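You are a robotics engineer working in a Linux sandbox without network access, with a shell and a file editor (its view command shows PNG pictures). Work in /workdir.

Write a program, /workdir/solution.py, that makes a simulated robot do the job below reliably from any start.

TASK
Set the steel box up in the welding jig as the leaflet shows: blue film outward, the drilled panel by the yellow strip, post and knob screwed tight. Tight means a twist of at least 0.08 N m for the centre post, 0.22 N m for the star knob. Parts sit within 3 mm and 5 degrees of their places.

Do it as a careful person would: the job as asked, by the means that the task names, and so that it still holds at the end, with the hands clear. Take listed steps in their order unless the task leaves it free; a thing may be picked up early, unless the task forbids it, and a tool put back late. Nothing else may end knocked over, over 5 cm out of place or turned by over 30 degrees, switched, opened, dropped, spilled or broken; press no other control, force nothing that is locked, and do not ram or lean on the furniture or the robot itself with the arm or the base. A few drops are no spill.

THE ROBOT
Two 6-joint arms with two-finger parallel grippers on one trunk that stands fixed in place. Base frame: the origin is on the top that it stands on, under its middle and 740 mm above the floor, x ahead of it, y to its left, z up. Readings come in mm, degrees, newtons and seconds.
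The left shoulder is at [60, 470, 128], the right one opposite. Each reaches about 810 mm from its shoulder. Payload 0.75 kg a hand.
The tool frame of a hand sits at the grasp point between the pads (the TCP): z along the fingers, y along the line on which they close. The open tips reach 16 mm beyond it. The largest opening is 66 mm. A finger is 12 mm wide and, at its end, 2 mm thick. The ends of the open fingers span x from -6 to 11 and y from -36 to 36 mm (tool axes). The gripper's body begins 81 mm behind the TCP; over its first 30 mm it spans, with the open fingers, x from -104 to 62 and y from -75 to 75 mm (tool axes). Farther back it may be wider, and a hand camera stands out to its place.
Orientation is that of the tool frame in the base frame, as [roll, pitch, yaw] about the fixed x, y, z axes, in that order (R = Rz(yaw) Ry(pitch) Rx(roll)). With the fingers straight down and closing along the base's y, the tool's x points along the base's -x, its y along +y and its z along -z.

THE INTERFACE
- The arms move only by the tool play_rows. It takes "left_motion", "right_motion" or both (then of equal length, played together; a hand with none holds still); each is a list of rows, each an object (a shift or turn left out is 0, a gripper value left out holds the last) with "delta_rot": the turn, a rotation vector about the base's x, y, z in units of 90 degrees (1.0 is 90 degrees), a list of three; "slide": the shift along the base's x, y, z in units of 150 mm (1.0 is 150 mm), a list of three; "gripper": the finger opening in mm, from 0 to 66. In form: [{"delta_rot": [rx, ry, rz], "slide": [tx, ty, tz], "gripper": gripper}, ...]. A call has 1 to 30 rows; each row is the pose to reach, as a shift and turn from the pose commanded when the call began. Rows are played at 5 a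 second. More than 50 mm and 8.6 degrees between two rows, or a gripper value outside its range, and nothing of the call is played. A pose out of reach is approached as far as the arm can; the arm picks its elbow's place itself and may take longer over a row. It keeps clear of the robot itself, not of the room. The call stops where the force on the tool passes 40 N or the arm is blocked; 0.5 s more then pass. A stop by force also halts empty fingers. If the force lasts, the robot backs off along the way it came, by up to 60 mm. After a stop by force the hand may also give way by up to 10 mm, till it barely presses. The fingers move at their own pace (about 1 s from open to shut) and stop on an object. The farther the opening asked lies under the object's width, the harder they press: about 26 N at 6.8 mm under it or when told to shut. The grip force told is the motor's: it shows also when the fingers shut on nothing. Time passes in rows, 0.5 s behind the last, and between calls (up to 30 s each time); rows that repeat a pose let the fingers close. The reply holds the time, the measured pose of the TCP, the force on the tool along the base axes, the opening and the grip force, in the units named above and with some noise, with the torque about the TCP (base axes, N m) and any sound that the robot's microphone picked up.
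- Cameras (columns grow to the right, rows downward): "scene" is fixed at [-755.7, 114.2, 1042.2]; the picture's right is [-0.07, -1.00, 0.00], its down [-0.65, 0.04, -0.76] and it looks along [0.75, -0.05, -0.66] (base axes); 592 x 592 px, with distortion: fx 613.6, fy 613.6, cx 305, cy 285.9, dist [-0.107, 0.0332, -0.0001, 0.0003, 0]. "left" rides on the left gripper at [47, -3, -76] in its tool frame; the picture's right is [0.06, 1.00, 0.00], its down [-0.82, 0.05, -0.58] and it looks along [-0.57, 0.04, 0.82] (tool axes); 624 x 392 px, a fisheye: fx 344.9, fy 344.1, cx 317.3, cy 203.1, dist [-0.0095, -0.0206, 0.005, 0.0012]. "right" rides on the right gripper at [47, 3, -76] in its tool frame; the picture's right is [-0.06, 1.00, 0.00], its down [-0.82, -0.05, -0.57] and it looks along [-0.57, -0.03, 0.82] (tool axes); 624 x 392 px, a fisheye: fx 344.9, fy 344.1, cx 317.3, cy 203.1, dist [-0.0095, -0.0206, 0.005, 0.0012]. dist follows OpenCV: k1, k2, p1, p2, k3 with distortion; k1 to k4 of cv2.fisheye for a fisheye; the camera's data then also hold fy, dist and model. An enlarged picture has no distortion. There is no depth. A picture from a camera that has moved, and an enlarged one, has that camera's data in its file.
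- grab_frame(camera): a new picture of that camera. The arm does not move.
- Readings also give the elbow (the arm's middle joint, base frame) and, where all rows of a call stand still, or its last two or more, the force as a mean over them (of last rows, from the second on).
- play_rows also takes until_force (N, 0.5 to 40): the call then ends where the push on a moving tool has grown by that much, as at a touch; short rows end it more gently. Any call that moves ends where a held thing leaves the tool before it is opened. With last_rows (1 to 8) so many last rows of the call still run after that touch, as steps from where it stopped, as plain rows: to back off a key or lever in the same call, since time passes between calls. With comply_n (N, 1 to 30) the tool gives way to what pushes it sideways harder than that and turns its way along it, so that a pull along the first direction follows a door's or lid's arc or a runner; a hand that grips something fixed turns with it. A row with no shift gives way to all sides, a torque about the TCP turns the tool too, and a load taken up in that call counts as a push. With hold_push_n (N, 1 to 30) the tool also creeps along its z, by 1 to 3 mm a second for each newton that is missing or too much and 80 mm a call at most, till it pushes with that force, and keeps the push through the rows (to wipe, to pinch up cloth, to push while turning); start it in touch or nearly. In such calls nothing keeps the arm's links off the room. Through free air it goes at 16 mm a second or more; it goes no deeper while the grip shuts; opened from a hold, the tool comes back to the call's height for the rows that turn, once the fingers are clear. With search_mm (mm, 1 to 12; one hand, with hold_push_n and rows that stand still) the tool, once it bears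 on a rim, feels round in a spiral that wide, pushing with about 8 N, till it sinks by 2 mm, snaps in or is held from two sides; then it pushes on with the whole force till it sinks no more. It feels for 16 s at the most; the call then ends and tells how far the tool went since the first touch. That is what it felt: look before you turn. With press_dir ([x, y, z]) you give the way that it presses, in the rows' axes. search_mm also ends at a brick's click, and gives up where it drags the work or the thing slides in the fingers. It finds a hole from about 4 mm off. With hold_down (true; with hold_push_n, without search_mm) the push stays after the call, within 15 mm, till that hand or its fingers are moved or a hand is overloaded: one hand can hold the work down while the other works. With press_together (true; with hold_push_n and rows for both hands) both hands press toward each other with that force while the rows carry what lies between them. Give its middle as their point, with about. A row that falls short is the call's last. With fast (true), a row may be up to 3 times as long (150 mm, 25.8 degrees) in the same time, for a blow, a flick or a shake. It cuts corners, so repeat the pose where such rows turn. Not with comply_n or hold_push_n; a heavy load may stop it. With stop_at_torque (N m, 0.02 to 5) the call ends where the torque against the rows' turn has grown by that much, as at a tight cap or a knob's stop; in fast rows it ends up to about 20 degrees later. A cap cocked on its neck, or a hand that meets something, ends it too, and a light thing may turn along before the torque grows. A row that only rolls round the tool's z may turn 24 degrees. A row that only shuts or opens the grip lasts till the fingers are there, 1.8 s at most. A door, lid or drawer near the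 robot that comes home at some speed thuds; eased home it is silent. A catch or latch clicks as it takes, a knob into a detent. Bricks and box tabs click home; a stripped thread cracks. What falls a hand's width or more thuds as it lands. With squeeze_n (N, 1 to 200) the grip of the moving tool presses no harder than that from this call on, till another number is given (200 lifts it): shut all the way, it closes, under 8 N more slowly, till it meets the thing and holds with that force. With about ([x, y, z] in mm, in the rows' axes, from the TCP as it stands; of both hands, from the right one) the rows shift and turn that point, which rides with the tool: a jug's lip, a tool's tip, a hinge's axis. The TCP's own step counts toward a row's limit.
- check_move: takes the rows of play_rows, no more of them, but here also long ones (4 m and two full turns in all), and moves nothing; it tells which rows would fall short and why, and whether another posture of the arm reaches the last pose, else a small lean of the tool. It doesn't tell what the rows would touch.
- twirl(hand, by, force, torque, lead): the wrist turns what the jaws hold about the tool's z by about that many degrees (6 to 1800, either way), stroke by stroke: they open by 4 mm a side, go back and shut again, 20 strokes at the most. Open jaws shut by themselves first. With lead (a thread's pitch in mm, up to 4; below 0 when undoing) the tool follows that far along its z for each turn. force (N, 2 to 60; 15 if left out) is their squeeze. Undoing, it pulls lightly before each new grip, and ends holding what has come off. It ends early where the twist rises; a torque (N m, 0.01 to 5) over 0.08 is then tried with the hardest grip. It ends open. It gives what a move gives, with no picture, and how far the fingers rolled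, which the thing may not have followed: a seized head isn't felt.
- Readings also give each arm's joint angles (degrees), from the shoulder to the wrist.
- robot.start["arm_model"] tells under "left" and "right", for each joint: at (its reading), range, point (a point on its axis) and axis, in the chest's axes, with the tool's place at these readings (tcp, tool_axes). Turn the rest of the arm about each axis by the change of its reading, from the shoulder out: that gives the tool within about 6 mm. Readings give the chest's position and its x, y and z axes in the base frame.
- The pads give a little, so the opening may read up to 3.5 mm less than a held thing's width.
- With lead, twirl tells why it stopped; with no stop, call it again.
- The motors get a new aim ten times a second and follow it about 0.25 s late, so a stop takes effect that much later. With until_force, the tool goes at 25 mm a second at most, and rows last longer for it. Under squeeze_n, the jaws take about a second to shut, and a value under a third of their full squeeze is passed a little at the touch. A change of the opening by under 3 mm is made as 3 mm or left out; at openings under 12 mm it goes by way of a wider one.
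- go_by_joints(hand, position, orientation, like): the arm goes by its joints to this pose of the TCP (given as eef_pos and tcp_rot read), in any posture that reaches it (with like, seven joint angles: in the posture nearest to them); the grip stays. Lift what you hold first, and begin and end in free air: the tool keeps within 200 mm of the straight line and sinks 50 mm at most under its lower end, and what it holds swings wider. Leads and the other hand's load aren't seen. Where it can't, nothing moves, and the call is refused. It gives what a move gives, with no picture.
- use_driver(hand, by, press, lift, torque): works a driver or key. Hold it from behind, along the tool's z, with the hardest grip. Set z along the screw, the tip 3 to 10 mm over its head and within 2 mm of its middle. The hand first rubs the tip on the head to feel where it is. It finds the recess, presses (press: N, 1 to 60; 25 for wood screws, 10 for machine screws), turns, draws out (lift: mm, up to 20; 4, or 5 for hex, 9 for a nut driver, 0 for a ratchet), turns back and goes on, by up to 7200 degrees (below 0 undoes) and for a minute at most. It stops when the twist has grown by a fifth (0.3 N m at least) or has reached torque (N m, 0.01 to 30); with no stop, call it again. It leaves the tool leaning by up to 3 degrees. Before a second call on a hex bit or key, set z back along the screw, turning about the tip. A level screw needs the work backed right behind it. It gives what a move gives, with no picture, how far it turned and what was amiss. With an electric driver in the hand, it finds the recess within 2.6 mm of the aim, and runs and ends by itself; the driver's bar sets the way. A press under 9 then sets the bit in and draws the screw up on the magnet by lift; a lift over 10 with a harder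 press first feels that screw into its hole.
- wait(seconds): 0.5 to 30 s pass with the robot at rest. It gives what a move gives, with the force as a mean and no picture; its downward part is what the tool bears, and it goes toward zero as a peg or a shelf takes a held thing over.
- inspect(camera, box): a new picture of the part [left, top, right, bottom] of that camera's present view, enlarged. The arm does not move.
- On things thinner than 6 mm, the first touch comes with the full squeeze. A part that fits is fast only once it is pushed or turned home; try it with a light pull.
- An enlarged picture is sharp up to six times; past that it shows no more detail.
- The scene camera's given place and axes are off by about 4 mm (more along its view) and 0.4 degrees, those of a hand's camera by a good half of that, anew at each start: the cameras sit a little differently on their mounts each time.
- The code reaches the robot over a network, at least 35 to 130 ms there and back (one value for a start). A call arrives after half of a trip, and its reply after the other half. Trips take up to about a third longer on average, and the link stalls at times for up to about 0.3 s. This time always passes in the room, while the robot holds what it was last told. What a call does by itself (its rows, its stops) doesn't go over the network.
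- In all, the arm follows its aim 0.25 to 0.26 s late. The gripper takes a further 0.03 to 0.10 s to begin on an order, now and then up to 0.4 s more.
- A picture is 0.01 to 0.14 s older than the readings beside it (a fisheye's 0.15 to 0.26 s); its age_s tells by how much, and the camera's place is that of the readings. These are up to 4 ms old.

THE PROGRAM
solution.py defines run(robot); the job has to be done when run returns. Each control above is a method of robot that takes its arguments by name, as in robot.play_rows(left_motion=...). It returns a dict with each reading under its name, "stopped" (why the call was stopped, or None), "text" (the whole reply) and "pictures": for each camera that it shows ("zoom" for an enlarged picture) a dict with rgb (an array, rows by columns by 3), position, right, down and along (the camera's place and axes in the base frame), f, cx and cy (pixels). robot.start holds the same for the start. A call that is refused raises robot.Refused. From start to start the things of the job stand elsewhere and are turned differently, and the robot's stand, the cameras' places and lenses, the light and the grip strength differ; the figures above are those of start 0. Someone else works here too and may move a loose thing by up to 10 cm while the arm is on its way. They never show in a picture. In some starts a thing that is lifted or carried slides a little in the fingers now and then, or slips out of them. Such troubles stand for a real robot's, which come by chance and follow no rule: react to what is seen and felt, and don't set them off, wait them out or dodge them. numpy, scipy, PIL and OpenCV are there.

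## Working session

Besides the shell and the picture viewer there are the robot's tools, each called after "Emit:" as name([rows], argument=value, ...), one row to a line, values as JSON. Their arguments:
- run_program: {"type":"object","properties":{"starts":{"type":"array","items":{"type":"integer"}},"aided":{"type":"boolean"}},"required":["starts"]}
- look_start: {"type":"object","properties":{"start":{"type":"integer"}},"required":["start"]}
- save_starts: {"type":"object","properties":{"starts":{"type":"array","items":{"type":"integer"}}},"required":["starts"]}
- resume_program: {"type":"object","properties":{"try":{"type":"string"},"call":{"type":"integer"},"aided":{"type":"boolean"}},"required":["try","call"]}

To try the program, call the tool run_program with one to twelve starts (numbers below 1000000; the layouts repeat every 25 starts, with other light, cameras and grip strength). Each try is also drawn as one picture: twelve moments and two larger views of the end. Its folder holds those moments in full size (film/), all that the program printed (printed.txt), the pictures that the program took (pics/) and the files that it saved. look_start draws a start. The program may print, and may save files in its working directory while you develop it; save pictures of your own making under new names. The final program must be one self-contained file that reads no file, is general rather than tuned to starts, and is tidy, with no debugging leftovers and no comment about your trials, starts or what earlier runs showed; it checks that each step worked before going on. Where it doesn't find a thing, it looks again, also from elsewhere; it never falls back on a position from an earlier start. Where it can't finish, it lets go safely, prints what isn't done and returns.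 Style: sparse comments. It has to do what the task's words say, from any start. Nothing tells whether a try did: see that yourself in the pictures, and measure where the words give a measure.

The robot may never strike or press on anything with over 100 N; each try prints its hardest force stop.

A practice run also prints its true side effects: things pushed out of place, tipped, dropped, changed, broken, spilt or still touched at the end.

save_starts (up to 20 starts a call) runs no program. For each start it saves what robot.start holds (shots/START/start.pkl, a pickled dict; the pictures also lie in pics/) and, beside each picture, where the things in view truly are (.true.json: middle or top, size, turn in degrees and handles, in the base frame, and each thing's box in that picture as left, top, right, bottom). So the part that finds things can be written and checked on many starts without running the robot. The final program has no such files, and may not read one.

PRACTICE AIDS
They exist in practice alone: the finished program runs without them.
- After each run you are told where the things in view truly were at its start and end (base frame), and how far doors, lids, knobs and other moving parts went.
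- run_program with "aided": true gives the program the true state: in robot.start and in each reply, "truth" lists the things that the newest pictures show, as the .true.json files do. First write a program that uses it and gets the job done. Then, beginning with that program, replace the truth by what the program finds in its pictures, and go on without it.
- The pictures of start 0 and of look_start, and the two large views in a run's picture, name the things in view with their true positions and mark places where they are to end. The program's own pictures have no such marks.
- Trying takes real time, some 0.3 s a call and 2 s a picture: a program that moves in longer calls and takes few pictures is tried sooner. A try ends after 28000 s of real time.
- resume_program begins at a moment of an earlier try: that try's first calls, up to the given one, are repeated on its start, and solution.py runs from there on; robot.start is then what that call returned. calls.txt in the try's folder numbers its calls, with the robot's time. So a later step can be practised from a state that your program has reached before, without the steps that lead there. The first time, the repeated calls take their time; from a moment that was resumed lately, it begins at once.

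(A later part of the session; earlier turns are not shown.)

```bash
cd /workdir && cat src/e_fit.py src/f_calib.py src/g_arm.py
```

```text
def sample(image, uv):
    flat = uv.reshape(-1, 2).astype(np.float32)
    pad = -len(flat) % 1024
    grid = np.vstack([flat, np.zeros((pad, 2), np.float32)]).reshape(-1, 1024, 2)
    out = cv2.remap(image, grid, None, cv2.INTER_LINEAR, borderMode=cv2.BORDER_REPLICATE)
    return out.reshape((-1,) + image.shape[2:])[:len(flat)].reshape(uv.shape[:-1] + image.shape[2:])


def screened(P, eye, others, grow):
    hidden = np.zeros(len(P), bool)
    for shape, T in others:
        hidden |= shape.hides(apply(inv(T), P), apply(inv(T), eye), grow)
    return hidden


def outline(view, shape, T, others=()):
    """Edge points of a shape that the picture can show: model points, pixels and their normals."""
    eye = view.T[:3, 3]
    P, D = shape.seen_from(apply(inv(T), eye))
    W = apply(T, P)
    uv = view.project(W)
    along = view.project(apply(T, P + 0.2 * D)) - uv
    keep = view.inside(uv, 3) & ((W - eye) @ view.T[:3, 2] > 5)
    keep &= np.linalg.norm(along, axis=1) > 0.04 * view.f[0] / np.linalg.norm(W - eye, axis=1)
    keep[keep] = view.free[uv[keep, 1].astype(int), uv[keep, 0].astype(int)]
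    keep[keep] = ~screened(W[keep], eye, [*others, *view.screens], 1.2)
    along = unit(along[keep])
    return P[keep], uv[keep], np.stack([-along[:, 1], along[:, 0]], 1)


def edge_offsets(view, uv, normals, reach):
    """Up to three edges across each point: offsets in pixels and strengths."""
    t = np.arange(-reach - 1.5, reach + 1.51, 0.5)
    along = np.stack([normals[:, 1], -normals[:, 0]], 1)
    grid = uv[:, None] + t[None, :, None] * normals[:, None]
    profile = sum(sample(view.lab, grid + k * along[:, None]) for k in (-1.2, 0, 1.2)) / 3
    g = np.linalg.norm(profile[:, 4:] - profile[:, :-4], axis=2) / 2
    a, b, c = g[:, :-2], g[:, 1:-1], g[:, 2:]
    peak = np.where((b > a) & (b >= c) & (b > 0.3 * g.max(1, keepdims=True)), b, 0)
    where = t[3:-3] + 0.25 * (a - c) / np.minimum(a - 2 * b + c, -1e-6)
    best = np.argsort(-peak, 1)[:, :3]
    return np.take_along_axis(where, best, 1), np.take_along_axis(peak, best, 1)


def nudged(T, x):
    return T @ pose(x[:3], rot(x[3:]))


def deviation(T, ref):
    D = inv(ref) @ T
    return np.concatenate([D[:3, 3], rotvec(D[:3, :3])])


class Fit:
    def __init__(self, T, share=0.0, count=0, info=None):
        self.T, self.share, self.count = T, share, count
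        self.info = np.zeros((6, 6)) if info is None else info
        self.score = count * (2 - 1 / share) if share else -1e6


def refine(views, shape, T, sigma, reaches=(6, 3, 2), others=(), frame=None, prior=None):
    """Fit a shape's edges to pictures; sigma is how far it may stray, in mm and degrees of a frame on it."""
    prior = T if prior is None else prior
    F = np.eye(4) if frame is None else inv(prior) @ frame
    A = np.kron(np.eye(2), F[:3, :3].T)
    A[:3, 3:] = F[:3, :3].T @ np.radians(np.cross(np.eye(3), F[:3, 3])).T
    stiff = A.T @ np.diag(1 / np.square(np.array(sigma, float))) @ A
    stiff[5, 5] += 1e4 * shape.round
    fit = Fit(T)
    for reach in reaches:
        found = []
        for view in views:
            P, uv, normals = outline(view, shape, T, others)
            if len(P):
                found.append((view, P, uv, normals) + edge_offsets(view, uv, normals, reach))
        if sum(len(f[1]) for f in found) < 8:
            return Fit(T)
        for width in (1.0, 0.7, 0.5, 0.4):
            width = max(1.1, width * reach)
            info, pull, good, total = np.zeros((6, 6)), np.zeros(6), 0, 0
            for view, P, uv, normals, offsets, strength in found:
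                now = view.project(apply(T, P))
                slope = np.stack([((view.project(apply(T, P + 0.05 * e)) - now) * normals).sum(1) / 0.05
                                  for e in np.eye(3)], 1)
                J = np.hstack([slope, np.cross(P, slope) * np.pi / 180])
                miss = offsets - ((now - uv) * normals).sum(1)[:, None]
                trust = np.clip((strength - view.grain) / (3 * view.grain), 0, 1)
                weight = trust * np.maximum(1 - (miss / (1.5 * width)) ** 2, 0) ** 2
                pick = np.arange(len(P)), weight.argmax(1)
                w, miss = weight[pick], miss[pick]
                info += J.T @ (J * w[:, None])
                pull += J.T @ (w * miss)
                near = max(1.1, 0.3 * view.f[0] / norm(T[:3, 3] - view.T[:3, 3]))
                good += int(((w > 0.1) & (np.abs(miss) < near)).sum())
                total += len(P)
            T = nudged(T, np.linalg.solve(info + stiff, pull - stiff @ deviation(T, prior)))
            fit = Fit(T, good / total, good, info)
    return fit


def edge_scores(view, uv, normals, blur):
    """How well the picture's edges run along the given ones; the last but one axis is averaged."""
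    t = sample(view.tensor(blur), uv)
    nx, ny = normals[..., 0], normals[..., 1]
    return (t[..., 0] * (nx * nx - ny * ny) + t[..., 1] * 2 * nx * ny).mean(-1)


def best_shift(view, shape, T, reach, others=(), blur=1.5):
    """The shift in the picture at which the shape's edges match best: (score, from, to)."""
    _, uv, normals = outline(view, shape, T, others)
    if len(uv) < 8:
        return -1.0, view.c, view.c
    thin = slice(None, None, 1 + len(uv) // 250)
    steps = np.arange(-reach, reach + 0.1, blur)
    shifts = np.stack(np.meshgrid(steps, steps), -1).reshape(-1, 2)
    scores = edge_scores(view, uv[thin] + shifts[:, None], normals[thin], blur)
    k = int(scores.argmax())
    return float(scores[k]), uv.mean(0), uv.mean(0) + shifts[k]


def search(view, shape, T, reach, yaws=(0,), others=(), about=None):
    """For each turn about the vertical, the best level shift within reach: (score, pose), best first."""
    scale = view.f[0] / norm(T[:3, 3] - view.T[:3, 3])
    blur = min((1.2, 1.8, 2.7, 4, 6), key=lambda b: abs(b - reach * scale / 14))
    steps = np.arange(-reach, reach + 0.01, blur / scale)
    shifts = np.stack(np.meshgrid(steps, steps), -1).reshape(-1, 2)
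    found = []
    for yaw in yaws:
        U = turned(T, rz(yaw), about)
        P, uv, normals = outline(view, shape, U, others)
        if len(P) >= 12:
            thin = slice(None, None, 1 + len(P) // 200)
            W = apply(U, P[thin])
            slope = np.stack([view.project(W + e) - uv[thin] for e in (X, Y)])
            scores = edge_scores(view, uv[thin] + np.tensordot(shifts, slope, 1), normals[thin], blur)
            k = int(scores.argmax())
            found.append((float(scores[k]), shifted(U, vec(*shifts[k], 0))))
    return sorted(found, key=lambda f: -f[0])


def swing(view, T, start, end):
    """The pose turned about the camera, so that one pixel goes to another."""
    a, b = view.rays(np.array([start, end])) @ view.T[:3, :3].T
    return turned(T, between(a, b), view.T[:3, 3])


def best(fits):
    return max(fits, key=lambda f: f.score, default=Fit(np.eye(4)))


class Calibration:
    """How the true hand departs from the pose that the motors read, learned from sights of the jig."""

    SAG = vec(0, 0, 0.03, 0, 0, 0)
    # Each joint's tilt (6 x 3), its sag (6), the tool's shift (3), the camera's tilt (3), the jig's x, y and yaw.
    SPREAD = vec(.3, .4, .3, .2, .4, .2, .2, .5, .2, .3, .3, 3.5, .3, 3.5, .3, .3, .3, 3.5,
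                 .01, .03, .05, .35, .35, .01, 1.3, 1, 1.5, .25, .25, .25, 30, 30, 6)
    FLOOR = np.diag(vec(.15, .15, .2, .06, .06, .05) ** 2)

    def __init__(self, shoulder):
        self.shoulder = shoulder
        self.x = np.zeros(len(self.SPREAD))
        self.mount = np.zeros(3)
        self.origin = np.eye(4)
        self.sights = []

    def torques(self, q, load):
        points, axes, T = chain(q, self.shoulder)
        masses = ((1, 0.8, points[1] + 0.65 * (points[2] - points[1])),
                  (2, 0.75, points[2] + 0.63 * (points[3] - points[2])),
                  (5, 0.7, apply(T, (-13, 0, -118))), (5, load, apply(T, (0, 0, 20))))
        total = np.zeros(6)
        for last, kg, p in masses:
            d = p - points[:last + 1]
            total[:last + 1] += 0.00981 * kg * (d[:, 0] * axes[:last + 1, 1] - d[:, 1] * axes[:last + 1, 0])
        return total

    def frames(self, q, torques):
        R, p, joints = np.eye(3), self.shoulder, []
        for j, a in enumerate(q + (self.SAG + self.x[18:24]) * torques):
            R = R @ rot(self.x[3 * j:3 * j + 3])
            joints.append((p, R))
            R = R @ rot(AXES[j] * a)
            p = p + R[:, 2] * LINKS[j]
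        return joints, pose(p + R @ self.x[24:27], R)

    def tool(self, q, load):
        return self.frames(q, self.torques(q, load))[1]

    def joints(self, T, load):
        """The readings at which the true tool has this pose."""
        read = T
        for _ in range(3):
            q = backward(read, self.shoulder, clamp=True)
            read = forward(q, self.shoulder) @ inv(self.tool(q, load)) @ T
        return backward(read, self.shoulder)

    def camera(self, given):
        """The camera's pose in the tool's frame."""
        return turned(shifted(given, self.mount), rot(self.x[27:30]))

    def jig(self):
        return turned(shifted(self.origin, vec(*self.x[30:32], 0)), rz(self.x[32]))

    def learn(self, q, load, view, fit):
        weight = np.linalg.inv(2 * np.linalg.inv(fit.info + 1e-4 * np.eye(6)) + self.FLOOR)
        self.sights.append((q, self.torques(q, load), view.given, inv(view.T) @ fit.T, weight))
        for _ in range(3):
            info, pull = np.diag(self.SPREAD ** -2), -self.x * self.SPREAD ** -2
            for sight in self.sights:
                miss, J = self.linearise(*sight[:4])
                weight = sight[4]
                if len(self.sights) > 8:
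                    weight = weight / (1 + miss @ weight @ miss / 40)
                info += J.T @ weight @ J
                pull -= J.T @ weight @ miss
            self.x += np.linalg.solve(info, pull)

    def linearise(self, q, torques, given, seen):
        joints, tool = self.frames(q, torques)
        camera, jig = tool @ self.camera(given), self.jig()
        T = camera @ seen

        def spin(p, axes):
            return np.hstack([np.radians(np.cross(axes, T[:3, 3] - p)), axes])

        def slide(axes):
            return np.hstack([axes, 0 * axes])

        rows = [spin(p, R.T) for p, R in joints]
        rows += [spin(p, (R @ axis)[None]) * t for (p, R), axis, t in zip(joints, AXES, torques)]
        rows += [slide(tool[:3, :3].T), spin(camera[:3, 3], tool[:3, :3].T),
                 -slide(np.eye(3)[:2]), -spin(jig[:3, 3], Z[None])]
        return deviation(T, jig), np.kron(np.eye(2), jig[:3, :3].T) @ np.vstack(rows).T


class Trouble(Exception):
    """A step did not work."""


class Arm:
    """One arm, steered in joint space with its droop and friction taken into account."""

    DROOP = vec(0, 0.165, 0.16, 0.85, 0.55, 0)
    BAND = vec(0.22, 0.15, 0.3, 0.06, 0.06, 0)
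    SCATTER = vec(0.14, 0.16, 0.2, 0.1, 0.1, 0.1)
    LEEWAY = vec(0.15, 1, 1, 1.5, 1.5, 0.6)

    def __init__(self, robot, side):
        self.robot, self.side = robot, side
        self.shoulder = vec(*robot.start["arm_model"][side]["point"][0][:2], 0) + vec(*robot.start["chest position"])
        self.model = Calibration(self.shoulder)
        self.load, self.lens = 0.0, None
        self.note(robot.start)
        self.guess_aim()

    def note(self, reply):
        self.reply = reply
        said = {k[len(self.side) + 1:]: v for k, v in reply.items() if k.startswith(self.side + "_")}
        self.read = pose(said["eef_pos"], Rotation.from_euler("xyz", said["tcp_rot"], degrees=True).as_matrix())
        self.angles, self.opening = said["joint angles"], said["opening"]
        self.q = backward(self.read, self.shoulder, clamp=True)

    def guess_aim(self):
        """Estimate the commanded pose, after a call that moved it by itself."""
        self.bias, self.way, self.goal = np.zeros(6), np.zeros(6), self.q
        self.aim, self.sure = self.command(self.q, 0), False

    def fix_aim(self):
        """In free air, give the robot a commanded pose that is known exactly."""
        if not self.sure:
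            self.guess_aim()
            try:
                self.note(self.robot.go_by_joints(
                    hand=self.side, position=self.aim[:3, 3].tolist(), like=self.angles,
                    orientation=Rotation.from_matrix(self.aim[:3, :3]).as_euler("xyz", degrees=True).tolist()))
                self.sure = not self.reply["stopped"]
            except self.robot.Refused:
                pass

    @property
    def T(self):
        return self.model.tool(self.q, self.load)

    def joints(self, T):
        q = self.model.joints(T, self.load)
        if slack(q) < -1.5:
            raise Trouble("a pose is out of reach")
        return q

    def command(self, q, way):
        band = self.BAND + vec(0, 0.06, 0, 0, 0, 0) * abs(self.model.torques(q, self.load))
        return forward(q - self.DROOP * self.model.torques(q, 4 * self.load) - self.bias + way * band, self.shoulder)

    def rows(self, aims):
        return [{"slide": ((T[:3, 3] - self.aim[:3, 3]) / 150).tolist(),
                 "delta_rot": (rotvec(T[:3, :3] @ self.aim[:3, :3].T) / 90).tolist()} for T in aims]

    def send(self, aims, grip=None, **options):
        """Play commanded poses; False if the robot stopped them."""
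        steps, last = [], self.aim
        for T in aims:
            far, turn = gap(T, last)
            n = max(1, math.ceil(far / 49), math.ceil(turn / 8.5))
            steps += [blend(last, T, (i + 1) / n) for i in range(n)]
            last = T
        for i in range(0, len(steps), 30):
            rows = self.rows(steps[i:i + 30])
            if grip is not None:
                for row in rows:
                    row["gripper"] = float(np.clip(grip, 0, 66))
            self.note(self.robot.play_rows(**{self.side + "_motion": rows}, **options))
            self.aim = steps[i + len(rows) - 1]
            if self.reply["stopped"] or "out of reach" in self.reply["text"]:
                self.guess_aim()
                if "measured one" in self.reply["text"]:
                    self.aim = self.read
                return False
        return True

    def allows(self, corners):
        """Whether the robot would go through these postures without meeting itself."""
        n = 28 // len(corners)
        path = [q for a, b in zip([self.q] + corners, corners) for q in np.linspace(a, b, n + 1)[1:]]
        rows = self.rows([self.command(q, 0) for q in path])
        try:
            return "fall short" not in self.robot.check_move(**{self.side + "_motion": rows})["text"]
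        except self.robot.Refused:
            return True

    def follow(self, path, grip=None, learn=0.0, exact=False, rest=1, **options):
        """Go through these readings, one a row; a share of what is missed corrects the later commands."""
        aims, last, start = [], self.goal, self.goal
        for q in path:
            self.way = np.where(np.abs(q - last) > 0.02, np.sign(q - last), self.way)
            aims.append(self.command(q, self.way))
            last = q
        # The robot passes over very small changes of the command; a slight roll makes it take them up.
        aims += [aims[-1] @ pose(R=rz(1.2))] * exact + aims[-1:] * rest
        self.goal = last
        if not self.send(aims, grip, **options):
            return False
        moved = (np.abs(last - start) > 0.02) | (np.arange(6) > 2)
        self.bias = np.clip(self.bias + learn * moved * (self.q - last), -self.LEEWAY, self.LEEWAY)
        return np.abs(self.q - last)[:3].max() < 4

    def miss(self, T, point):
        now = self.T
        return np.concatenate([apply(T, point) - apply(now, point), rotvec(T[:3, :3] @ now[:3, :3].T)])

    def nudge(self, T, point, within, rows=1, free=True):
        """A small step toward a pose that stirs as few joints as will do, since each that moves adds scatter."""
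        joints, now = self.model.frames(self.q, np.zeros(6))
        axes = np.array([R @ axis for (_, R), axis in zip(joints, AXES)])
        J = np.hstack([np.radians(np.cross(axes, apply(now, point) - [p for p, _ in joints])), axes]).T
        J, miss = J / vec(*within)[:, None], self.miss(T, point) / within
        options = []
        for k in range(56, 64):
            stirred = k >> np.arange(6) & 1
            used = J * stirred
            step = np.linalg.solve(used.T @ used + 0.2 * np.eye(6), used.T @ miss)
            options.append((norm(miss - J @ step) ** 2 + norm(used * self.SCATTER) ** 2, k, step, stirred))
        step, stirred = min(options)[2:]
        self.way = np.sign(step)
        self.goal = np.where(stirred, self.q, np.clip(self.goal, self.q - 0.1, self.q + 0.1))
        path = [self.goal + step * (i + 1) / rows for i in range(rows)]
        return self.follow(path, learn=0.5 * free, exact=rows == 1)

    def settle(self, T, point=0 * Z, within=(0.4, 0.4, 1.2, 0.8, 0.8, 0.6), tries=7):
        """Bring a point of the tool to its place within so many mm and degrees."""
        for k in range(tries):
            miss = np.abs(self.miss(T, point) / within)
            if max(norm(miss[:2]), miss.max()) < 1 + 0.1 * k:
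                break
            far, turn = gap(self.T, T)
            if not (self.line(T) if far > 7 or turn > 1.5 else self.nudge(T, point, within)):
                raise Trouble("the arm was stopped")

    def line(self, T, step=12.0, **options):
        start = self.T
        far, turn = gap(start, T)
        n = max(1, math.ceil(far / step), math.ceil(turn / 6))
        self.goal = self.q
        return self.follow([self.joints(blend(start, T, (i + 1) / n)) for i in range(n)], **options)

    def sweep(self, corners, grip=None, pace=1.0):
        """Go from corner to corner in joint space, easing in and out."""
        path, last = [], self.q
        for q in corners:
            poses = [forward(last + (q - last) * s, self.shoulder) for s in np.linspace(0, 1, 7)]
            rows = 6 * max(max(far / 44, turn / 8) for far, turn in map(gap, poses, poses[1:])) / pace
            if rows > 0.05:
                speed = np.concatenate([[0.4], np.ones(max(0, math.ceil(rows - 0.8))), [0.4]])
                path += [last + (q - last) * s for s in np.cumsum(speed) / speed.sum()]
            last = q
        self.goal, self.bias = self.q, self.bias * 0.7
        if not self.follow(path or [last], grip, rest=2):
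            raise Trouble("the arm was stopped on its way")

    def grip(self, opening, squeeze=200):
        self.send([self.aim] * 3, opening, squeeze_n=squeeze)
        return self.opening

    def look(self, centre=None, radius=0.0):
        """A picture from the hand, enlarged round a ball if one is given."""
        if centre is None:
            view = View(self.robot.grab_frame(camera=self.side)["pictures"][self.side])
        else:
            wide = self.lens
            p = apply(inv(self.T @ self.model.camera(wide.given)), centre)
            half = float(np.clip(wide.f[0] * radius / norm(p), 52, 190))
            c = np.clip(wide.pixels(p), half, vec(wide.w, wide.h) - half - 1)
            box = [int(v) for v in (*(c - half), *(c + half))]
            view = View(self.robot.inspect(camera=self.side, box=box)["pictures"]["zoom"])
        view.given = inv(self.read) @ view.T
        if self.lens:
            view.given[:3, 3] = self.lens.given[:3, 3]
        view.q, view.tool = self.q, self.T
        view.T = view.tool @ self.model.camera(view.given)
        view.mask_fingers(view.tool, self.opening + 1.2 * (self.load > 0))
        if centre is None:
            self.lens = view
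        return view
```

```bash
cd /workdir && cat src/h_find.py src/i_world.py
```

```text
COLOURS = {
    "yellow": lambda l, r, b: (l > 0.35) & (r < 0.03) & (b < -0.42),
    "red": lambda l, r, b: r > 0.5,
    "ochre": lambda l, r, b: (l > -0.5) & (l < 0.6) & (r > 0.01) & (r < 0.3) & (b < -0.32),
    "tan": lambda l, r, b: (l > 0.15) & (r > -0.04) & (r < 0.15) & (b < -0.08) & (b > -0.32),
    "blue": lambda l, r, b: (r < -0.25) & (b > 0.26),
    "white": lambda l, r, b: (l > 0.42) & (r < -0.07) & (b > 0.03),
    "black": lambda l, r, b: (l < 0.2) & (r < -0.06) & (r > -0.25) & (b > 0.05),
    "grey": lambda l, r, b: (r < -0.07) & (r > -0.22) & (b > 0.07),
}
LEVEL = (20, 20, 2, 0.3, 0.3, 10)
LOOSE = (10, 10, 10, 3, 3, 3)


def blobs(view, colour, level, least, others=()):
    """Patches of a colour that cover at least so many mm2, as their points on a level; largest first."""
    eye = view.T[:3, 3]
    mask = COLOURS[colour](*view.tint) & view.free
    P = view.on_plane(np.argwhere(mask)[:, ::-1], level)
    mask[mask] = (np.abs(P).max(1) < 900) & ~screened(P, eye, others, 3)
    _, labels, stats, _ = cv2.connectedComponentsWithStats(mask.astype(np.uint8))
    found = []
    for k in np.flatnonzero(stats[1:, 4] >= 12) + 1:
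        P = view.on_plane(np.argwhere(labels == k)[:, ::-1], level)
        area = float((np.linalg.norm(eye - P, axis=1) ** 3).sum() / (eye[2] - level) / view.f[0] ** 2)
        if area > least:
            found.append((area, P))
    return sorted(found, key=lambda f: -f[0])


def long_axis(P):
    return np.linalg.eigh(np.cov(P[:, :2].T))[1][:, 1]


def find_jig(view, jig):
    """The jig in a picture from afar, by its yellow strip."""
    tries = []
    for _, P in blobs(view, "yellow", FEET + PLATE, 300)[:3]:
        for flip in (0, 180):
            R = rz(heading(long_axis(P)) + flip)
            for along in (-60, 0, 60):
                T = pose(P.mean(0) + R @ vec(along, 96, -PLATE), R)
                tries += search(view, jig, T, 35, (-4, -2, 0, 2, 4))[:1]
    tries.sort(key=lambda t: -t[0])
    return best(refine([view], jig, T, (20, 20, 6, 0.4, 0.4, 5), (4, 3, 2)) for _, T in tries[:4])


def find_fingertips(view, opening):
    """How far the fingertips lie from where the camera's given place puts them."""
    tips = make_fingertips(opening)
    view.free[:] = True
    fits = []
    for depth in (-4, 0, 4):
        T = view.tool @ pose(Z * depth)
        _, start, end = best_shift(view, tips, T, 16 * view.f[0] / 345)
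        T = pose(swing(view, T, start, end)[:3, 3], T[:3, :3])
        fits.append(refine([view], tips, T, (5, 5, 5, 0.01, 0.01, 0.01), (6, 4, 3, 2)))
    return best(fits)


def find_leaflet(views, leaflet, centre):
    """The leaflet's stand, as a white slope above the table that faces the work."""
    x, s = (a.ravel() for a in np.meshgrid(np.linspace(-200, 200, 9), (0.04, 0.3, 0.6, 0.95)))
    face = np.stack([x, 150 * s - 97, 260 * s + 2], 1)
    beside = np.vstack([face[:9] * (1, 1, 0) - Y * 15, face[[0, 8, 9, 17]] * (1.15, 1, 1)])
    maps = []
    for view in views:
        l, r, b = view.tint
        white = np.where(view.free, ((l > 0.3) & (r < -0.05) & (b > 0.02)) - 0.5, 0).astype(np.float32)
        white[[0, -1]] = white[:, [0, -1]] = 0
        maps.append(cv2.GaussianBlur(white, (0, 0), 2))

    def scores(tries):
        c, s = np.cos(np.radians(tries[:, 2:])), np.sin(np.radians(tries[:, 2:]))
        x, y, z = np.vstack([face, beside]).T
        P = np.stack([tries[:, :1] + c * x - s * y, tries[:, 1:2] + s * x + c * y, 0 * c + z], -1)
        white = sum(sample(m, view.project(P)) for m, view in zip(maps, views))
        return white[:, :len(face)].mean(1) - white[:, len(face):].mean(1) + 0.5 * white[:, :9].mean(1)

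    tries = np.array([(*(centre + rz(a) @ X * r)[:2], a - 90 + turn) for r in range(220, 520, 20)
                      for a in range(-180, 180, 4) for turn in range(-30, 31, 10)])
    for size in (12, 6, 3):
        top = tries[np.argsort(-scores(tries))[:6]]
        steps = np.stack(np.meshgrid(*[np.arange(-2, 3)] * 3), -1).reshape(-1, 3) * (size, size, size / 4)
        tries = (top[:, None] + steps).reshape(-1, 3)
    x, y, yaw = tries[scores(tries).argmax()]
    return refine(views, leaflet, pose((x, y, 0), rz(yaw)), (10, 10, 1, 0.2, 0.2, 3), (6, 4, 3))


def shown(view, thing, T, others):
    """The pixels of a thing's skin that nothing else hides, and their share of the whole."""
    P = apply(T, thing.skin)
    uv = view.project(P)
    keep = view.inside(uv, 2) & ((P - view.T[:3, 3]) @ view.T[:3, 2] > 5)
    uv = uv[keep].round().astype(int)
    uv = uv[view.free[uv[:, 1], uv[:, 0]] & ~screened(P[keep], view.T[:3, 3], others, -1)]
    return uv, len(uv) / len(P)


def coloured(view, thing, T, others):
    """How much of a thing's place in the picture has its colour."""
    centre = apply(T, thing.middle)
    uv, _ = shown(view, thing, pose(centre, 0.85 * np.eye(3)) @ pose(-centre) @ T, others)
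    return float(COLOURS[thing.colour](*view.tint[:, uv[:, 1], uv[:, 0]]).mean()) if len(uv) else 0.0


def polish(view, thing, T, others, loose=False):
    """Fit a thing that lies as supposed or, if loose, may also be propped up."""
    sigma = (8, 8, 5, 9, 9, 9) if loose else (8, 8, 1.5, 0.4, 0.4, 9)
    scale = view.f[0] / norm(T[:3, 3] - view.T[:3, 3])
    reaches = (12, 8, 5, 3, 2) if scale > 2.5 else (6, 4, 3, 2) if scale > 1.2 else (3, 3, 2)
    return refine([view], thing.shape, T, sigma, reaches, others, pose(apply(T, thing.middle)))


def fit_at(view, thing, spot, reach, levels, others):
    """The best fit of a thing that lies in any of its ways near the line of sight to a spot."""
    eye = view.T[:3, 3]
    fits = []
    for R, period in thing.rests:
        tries = []
        for level in levels:
            height = apply(thing.lying(R, spot, level), thing.middle)[2]
            centre = eye + (spot - eye) * (height - eye[2]) / (spot[2] - eye[2])
            yaws = np.arange(0, period, min(12, 280 / thing.radius))
            tries += search(view, thing.shape, thing.lying(R, centre, level), reach, yaws, others, centre)[:2]
        fits += [polish(view, thing, T, others) for _, T in tries]
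        if best(fits).share > 0.88 and len(fits) <= 2 * len(levels) and thing.radius > 30:
            break
    fit = best(fits)
    if 0.3 < fit.share < 0.88:
        for start in sorted(fits, key=lambda f: -f.score)[:2]:
            centre = apply(start.T, thing.middle)
            for tilt in [0 * Z] + [rz(a) @ X * 330 / thing.radius for a in range(0, 360, 60)]:
                T = shifted(turned(start.T, rot(tilt), centre), unit(eye - centre) * 4)
                propped = polish(view, thing, T, others, True)
                if propped.score > fit.score + 0.15 * fit.count:
                    fits.append(propped)
    return best(fits)


def find_things(views, thing, world, count=1, avoid=()):
    """Poses of things of one kind, from patches of their colour that nothing known explains."""
    others = world.screens(thing)
    masks = world.screens(thing, world.board)
    size = np.prod(np.sort(np.ptp(thing.skin, axis=0))[1:])
    patches = []
    for view in views:
        for area, P in blobs(view, thing.colour, thing.middle[2], 0.15 * size, masks):
            spot = P.mean(0)
            T = thing.lying(thing.rests[0][0], spot)
            if area < 3.5 * size and norm(spot[:2] - world.arm.shoulder[:2]) < 860:
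                whole = shown(view, thing, T, others)[1] * min(1.0, area / size + 0.4)
                patches.append((whole ** 3 / norm(spot - view.T[:3, 3]), view, spot))
    found, tried = [], []
    for _, view, spot in sorted(patches, key=lambda p: -p[0])[:12 * count]:
        taken = list(avoid) + [apply(f.T, thing.middle) for f in found if f.share > 0.8]
        if sum(norm(spot - s) < 25 for s in tried) < 2 and all(norm((spot - s)[:2]) > thing.radius for s in taken):
            tried.append(spot)
            fit = fit_at(view, thing, spot, 0.3 * thing.radius, world.levels(spot, thing), others)
            if fit.share > 0.55 and coloured(view, thing, fit.T, others) > 0.4:
                found.append(fit)
            if sum(f.share > 0.8 for f in found) == count:
                break
    poses = []
    for fit in sorted(found, key=lambda f: -f.share):
        if all(norm(apply(fit.T, thing.middle) - apply(T, thing.middle)) > thing.radius for T in poses):
            poses.append(fit.T)
    return poses[:count]


def clearest(views, thing, T, others, count):
    """The pictures that show a thing best."""
    ranks = [shown(v, thing, T, others)[1] ** 3 / norm(apply(T, thing.middle) - v.T[:3, 3]) for v in views]
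    return [views[k] for k in np.argsort(ranks)[::-1][:count] if ranks[k] > 1e-4]


def find_on_peg(views, post, world):
    others, options = world.screens(post), []
    for side in (-75, 75):
        T = pose(apply(world.board.T, (side, 0, 12)))
        fits = [polish(view, post, U, others) for view in clearest(views, post, T, others, 3)
                for _, U in search(view, post.shape, T, 6, others=others)]
        options += [(np.mean([f.share for f in fits]), best(fits))] if fits else []
    fit = max(options, key=lambda o: o[0], default=(0, best([])))[1]
    return fit.T if fit.share > 0.55 else None


def levelled(T, height=0.0):
    return pose((*T[:2, 3], height), rz(heading(T[:3, 0])))


def find_rack(views, world):
    """The rack, by the blue panels that stand in it."""
    others = world.screens(world.rack, *world.panels)
    row = make_rack()
    for x in RACK_SLOTS:
        row.boxes.append((vec(x - 1, -50, 10), vec(x + 1, 50, 80)))
        for side in (1, -1):
            for z, face in ((80, Z), (72.5, X * side)):
                row.line((x + side, -42, z), (x + side, 42, z), face)
    patches, fits = [], []
    for view in views:
        found = [P for area, P in blobs(view, "blue", 50, 500, others)
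                 if area < 40000 and norm(P.mean(0) - world.arm.shoulder) < 700]
        groups = [np.vstack([Q for Q in found if norm(Q.mean(0) - P.mean(0)) < 170]) for P in found]
        patches += [(view, max(groups, key=len))] if groups else []
    for view, P in sorted(patches, key=lambda p: -len(p[1]))[:3]:
        for _, T in search(view, row, pose(P.mean(0) * (1, 1, 0)), 50, range(0, 180, 4), others)[:2]:
            fits += [refine([view], row, T @ pose(X * step), (8, 8, 0.1, 0.02, 0.02, 4), (4, 3, 2), others)
                     for step in (-46, 0, 46)]
    return levelled(best(fits).T) if best(fits).share > 0.5 else None


def sort_panels(views, panels, world):
    """Which panel stands in which slot of the rack, and which way its film faces."""
    slots = [world.rack.T @ pose((x, 0, 10), rz(90)) for x in RACK_SLOTS]
    scores = np.zeros((len(slots), len(panels), 2))
    for i, slot in enumerate(slots):
        others = world.screens(*panels) + [(world.short[0].shape, T) for T in slots if T is not slot]
        for view in clearest(views, world.plain, slot, others, 5):
            for j, k in np.ndindex(len(panels), 2):
                T = slot @ pose(R=rz(180 * k))
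                fit = refine([view], panels[j].shape, T, (2, 2, 1, 0.3, 0.3, 0.5), (3, 2), others)
                facing = unit(view.T[:3, 3] - T[:3, 3]) @ T[:3, 1]
                scores[i, j, k] += max(fit.score, -100) + 600 * facing * (coloured(view, panels[j], T, others) - 0.2)
    for i, j in zip(*linear_sum_assignment(-scores.max(2))):
        panels[j].T = slots[i] @ pose(R=rz(180 * scores[i, j].argmax())) if scores[i, j].max() > 100 else None


def loft(sections, step):
    """Points on the skin of a body given as rectangles (z, x0, x1, y0, y1), with its first end."""
    points = []
    for a, b in zip(sections, sections[1:]):
        for z, x0, x1, y0, y1 in np.linspace(a, b, 1 + math.ceil(abs(a[0] - b[0]) / step)):
            x, y = np.meshgrid(np.linspace(x0, x1, 1 + math.ceil((x1 - x0) / step)),
                               np.linspace(y0, y1, 1 + math.ceil((y1 - y0) / step)))
            skin = np.ones(x.shape, bool)
            skin[1:-1, 1:-1] = not points
            points.append(np.stack([x[skin], y[skin], 0 * x[skin] + z], 1))
    return np.vstack(points)


def with_radius(P, r):
    return np.hstack([P, np.full((len(P), 1), r)])


FINGER = np.vstack([loft([(16, -3, 7.2, 0, 2), (-2, -9, 13, 1.5, 10)], 4.5),
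                    loft([(-7, -11, 15, 2, 12.5), (-38, -22, 26, 4, 27), (-66, -20, 22, 5, 27)], 9)])
PALM = np.vstack([loft([(-73, -27, 27, -78, 78), (-105, -30, 30, -78, 78)], 10),
                  loft([(-115, -30, 30, -30, 30), (-170, -35, 35, -35, 35)], 18),
                  loft([(-81, -104, -55, -24, 24), (-135, -104, -55, -24, 24)], 12),
                  loft([(-105, -45, -35, -15, 15), (-135, -45, -35, -15, 15)], 10),
                  loft([(-71, 48, 55, -12, 9), (-83, 39, 63, -12, 9), (-98, 30, 52, -12, 9)], 7)])
NIMBLE = 5.0


def hand_points(opening):
    """Balls that make up the hand; the fingers may come nearer to things than the rest."""
    finger = FINGER + Y * opening / 2
    return np.vstack([with_radius(np.vstack([finger, finger * (1, -1, 1)]), -NIMBLE), with_radius(PALM, 0)])


class World:
    """What is known to stand on the table."""

    def __init__(self, arm):
        self.arm = arm
        trunk, foot, (x, y) = Shape(), Shape(), arm.shoulder[:2]
        trunk.drums += [(0, 0, 50, 0, 110), (0, 0, 28, 0, 1100)]
        foot.drums += [(x, y, 105, 0, 25), (x, y, 62, 0, 150)]
        self.trunk, self.foot = Thing("trunk", trunk, T=np.eye(4)), Thing("foot", foot, T=np.eye(4))
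        self.jig, self.leaflet = Thing("jig", make_jig()), Thing("leaflet", make_leaflet())
        self.rack, self.board = Thing("panel rack", make_rack()), Thing("peg board", make_board(), "tan")
        self.post, self.cover, self.knob = new_post(), new_cover(), new_knob()
        self.ring = new_disc("purge ring", "ochre", 0.1, 21, 10.45, 14)
        self.washer = new_disc("washer", "white", 0.02, 15, 5.85, 10)
        self.blocks = [new_block() for _ in range(4)]
        self.drilled, self.plain = new_panel("drilled panel", 75, True), new_panel("long panel", 75)
        self.short = [new_panel("short panel", 50) for _ in range(2)]
        self.panels = [self.drilled, self.plain] + self.short
        self.parts = [self.post, self.ring, *self.blocks, *self.panels, self.cover, self.washer, self.knob]

    def known(self, *skip):
        things = [self.trunk, self.jig, self.leaflet, self.rack, self.board] + self.parts
        return [t for t in things if t.T is not None and t not in skip]

    def obstacles(self, *skip):
        return Obstacles(self.known(*skip), self.foot)

    def screens(self, *skip):
        return [(t.shape, t.T) for t in self.known(*skip) + [self.foot]]

    def levels(self, spot, thing):
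        """The heights of what a thing near this spot may lie on."""
        levels = [0.0]
        for base, top in ((self.board, 12.0), (self.jig, FEET + PLATE)):
            if base.T is not None and base is not thing:
                beyond = (np.abs(apply(inv(base.T), spot)) - base.skin.max(0))[:2].max()
                levels = levels * int(beyond > -25) + [top] * int(beyond < 15)
        return levels


class Obstacles:
    def __init__(self, things, foot):
        frames, halves, rounds = [], [], []
        for thing in things + [foot]:
            for T, half, is_round in thing.shape.solids:
                frames.append(thing.T @ T)
                halves.append(half)
                rounds.append(is_round)
        frames = np.array(frames)
        self.R, self.centre, self.half, self.round = frames[:, :3, :3], frames[:, :3, 3], np.array(halves), np.array(rounds)
        self.extent = (np.abs(self.R) @ self.half[..., None])[..., 0]
        self.foreign = np.arange(len(frames)) < len(frames) - len(foot.shape.drums)

    def distance(self, balls, table=True, among=True, limit=40.0):
        """The least gap between the balls and anything else, up to a limit."""
        P, r = balls[:, :3], balls[:, 3]
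        least = min(limit, float((P[:, 2] - r).min())) if table else limit
        reach = self.extent + limit + r.max()
        near = ((self.centre - reach < P.max(0)) & (self.centre + reach > P.min(0))).all(1) & among
        for k in np.flatnonzero(near):
            close = (np.abs(P - self.centre[k]) < reach[k]).all(1)
            if close.any():
                Q = np.abs((P[close] - self.centre[k]) @ self.R[k])
                if self.round[k]:
                    Q = np.stack([np.hypot(Q[:, 0], Q[:, 1]), 0 * Q[:, 0], Q[:, 2]], 1)
                Q -= self.half[k]
                d = np.linalg.norm(np.maximum(Q, 0), axis=1) + np.minimum(Q.max(1), 0)
                least = min(least, float((d - r[close]).min()))
        return least

    def around(self, T, balls, **options):
        return self.distance(np.hstack([apply(T, balls[:, :3]), balls[:, 3:]]), **options)

    def around_arm(self, q, shoulder):
        points = chain(q, shoulder)[0]
        links = [with_radius(np.linspace(points[1], points[2], 9)[2:], 42),
                 with_radius(np.linspace(points[2], points[3], 9), 48)]
        return self.distance(np.vstack(links), among=self.foreign)


def raised(T, height, shoulder):
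    """The pose at least so high, drawn in where the arm is too short for it."""
    T = shifted(T, Z * max(0.0, height - T[2, 3]))
    w = T[:3, 3] - HAND * T[:3, 2] - shoulder
    room = math.sqrt(max(585 ** 2 - w[2] ** 2, 0))
    return shifted(T, -unit(w * (1, 1, 0)) * max(0.0, norm(w[:2]) - room))


def route(arm, obstacles, start, end, balls, margin=14.0):
    """Corners in joint space of a free way between two postures, or None. It also keeps over any low stray thing."""
    def clearance(q):
        T = arm.model.tool(q, arm.load)
        return vec(obstacles.around(T, balls), obstacles.around_arm(q, arm.shoulder), apply(T, balls[:, :3])[:, 2].min() - 28)

    def passable(a, b):
        n = math.ceil(max(np.abs(b - a) * (0.55, 0.55, 0.45, 0.25, 0.25, 0.15)))
        first, last = clearance(a) - 1, clearance(b) - 1
        return all((clearance(a + (b - a) * s) >= np.minimum(margin, np.minimum(first + 4 * n * s, last + 4 * n * (1 - s)))).all()
                   for s in np.random.default_rng(0).permutation(np.linspace(0, 1, n + 2)[1:-1]))

    def over(q, height):
        return backward(raised(forward(q, arm.shoulder), height, arm.shoulder), arm.shoulder)

    def hub(q, height):
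        middle = backward(pose(arm.shoulder * (1, 1, 0) + (320, 0, height), downward(0)), arm.shoulder)
        return vec(q[0], *middle[1:5], q[5])

    ways = [[]]
    for height in (110, 140, 175, 215, 260, 330):
        a, b = over(start, height), over(end, height)
        ways += [[b], [a], [a, b]]
    for height in (215, 260, 330):
        a, b = over(start, height), over(end, height)
        ways += [[a, hub(start, height), b], [a, hub(end, height), b], [a, hub(start, height), hub(end, height), b],
                 [hub(start, height), hub(end, height)]]
    for way in ways:
        if all(slack(q) > min(1, slack(start), slack(end)) - 0.5 for q in way):
            corners = [start] + [q for q in way if min(norm(q - start), norm(q - end)) > 0.01] + [end]
            if all(clearance(q).min() >= margin for q in corners[1:-1]) and all(map(passable, corners, corners[1:])):
                return corners[1:]
    return None
```

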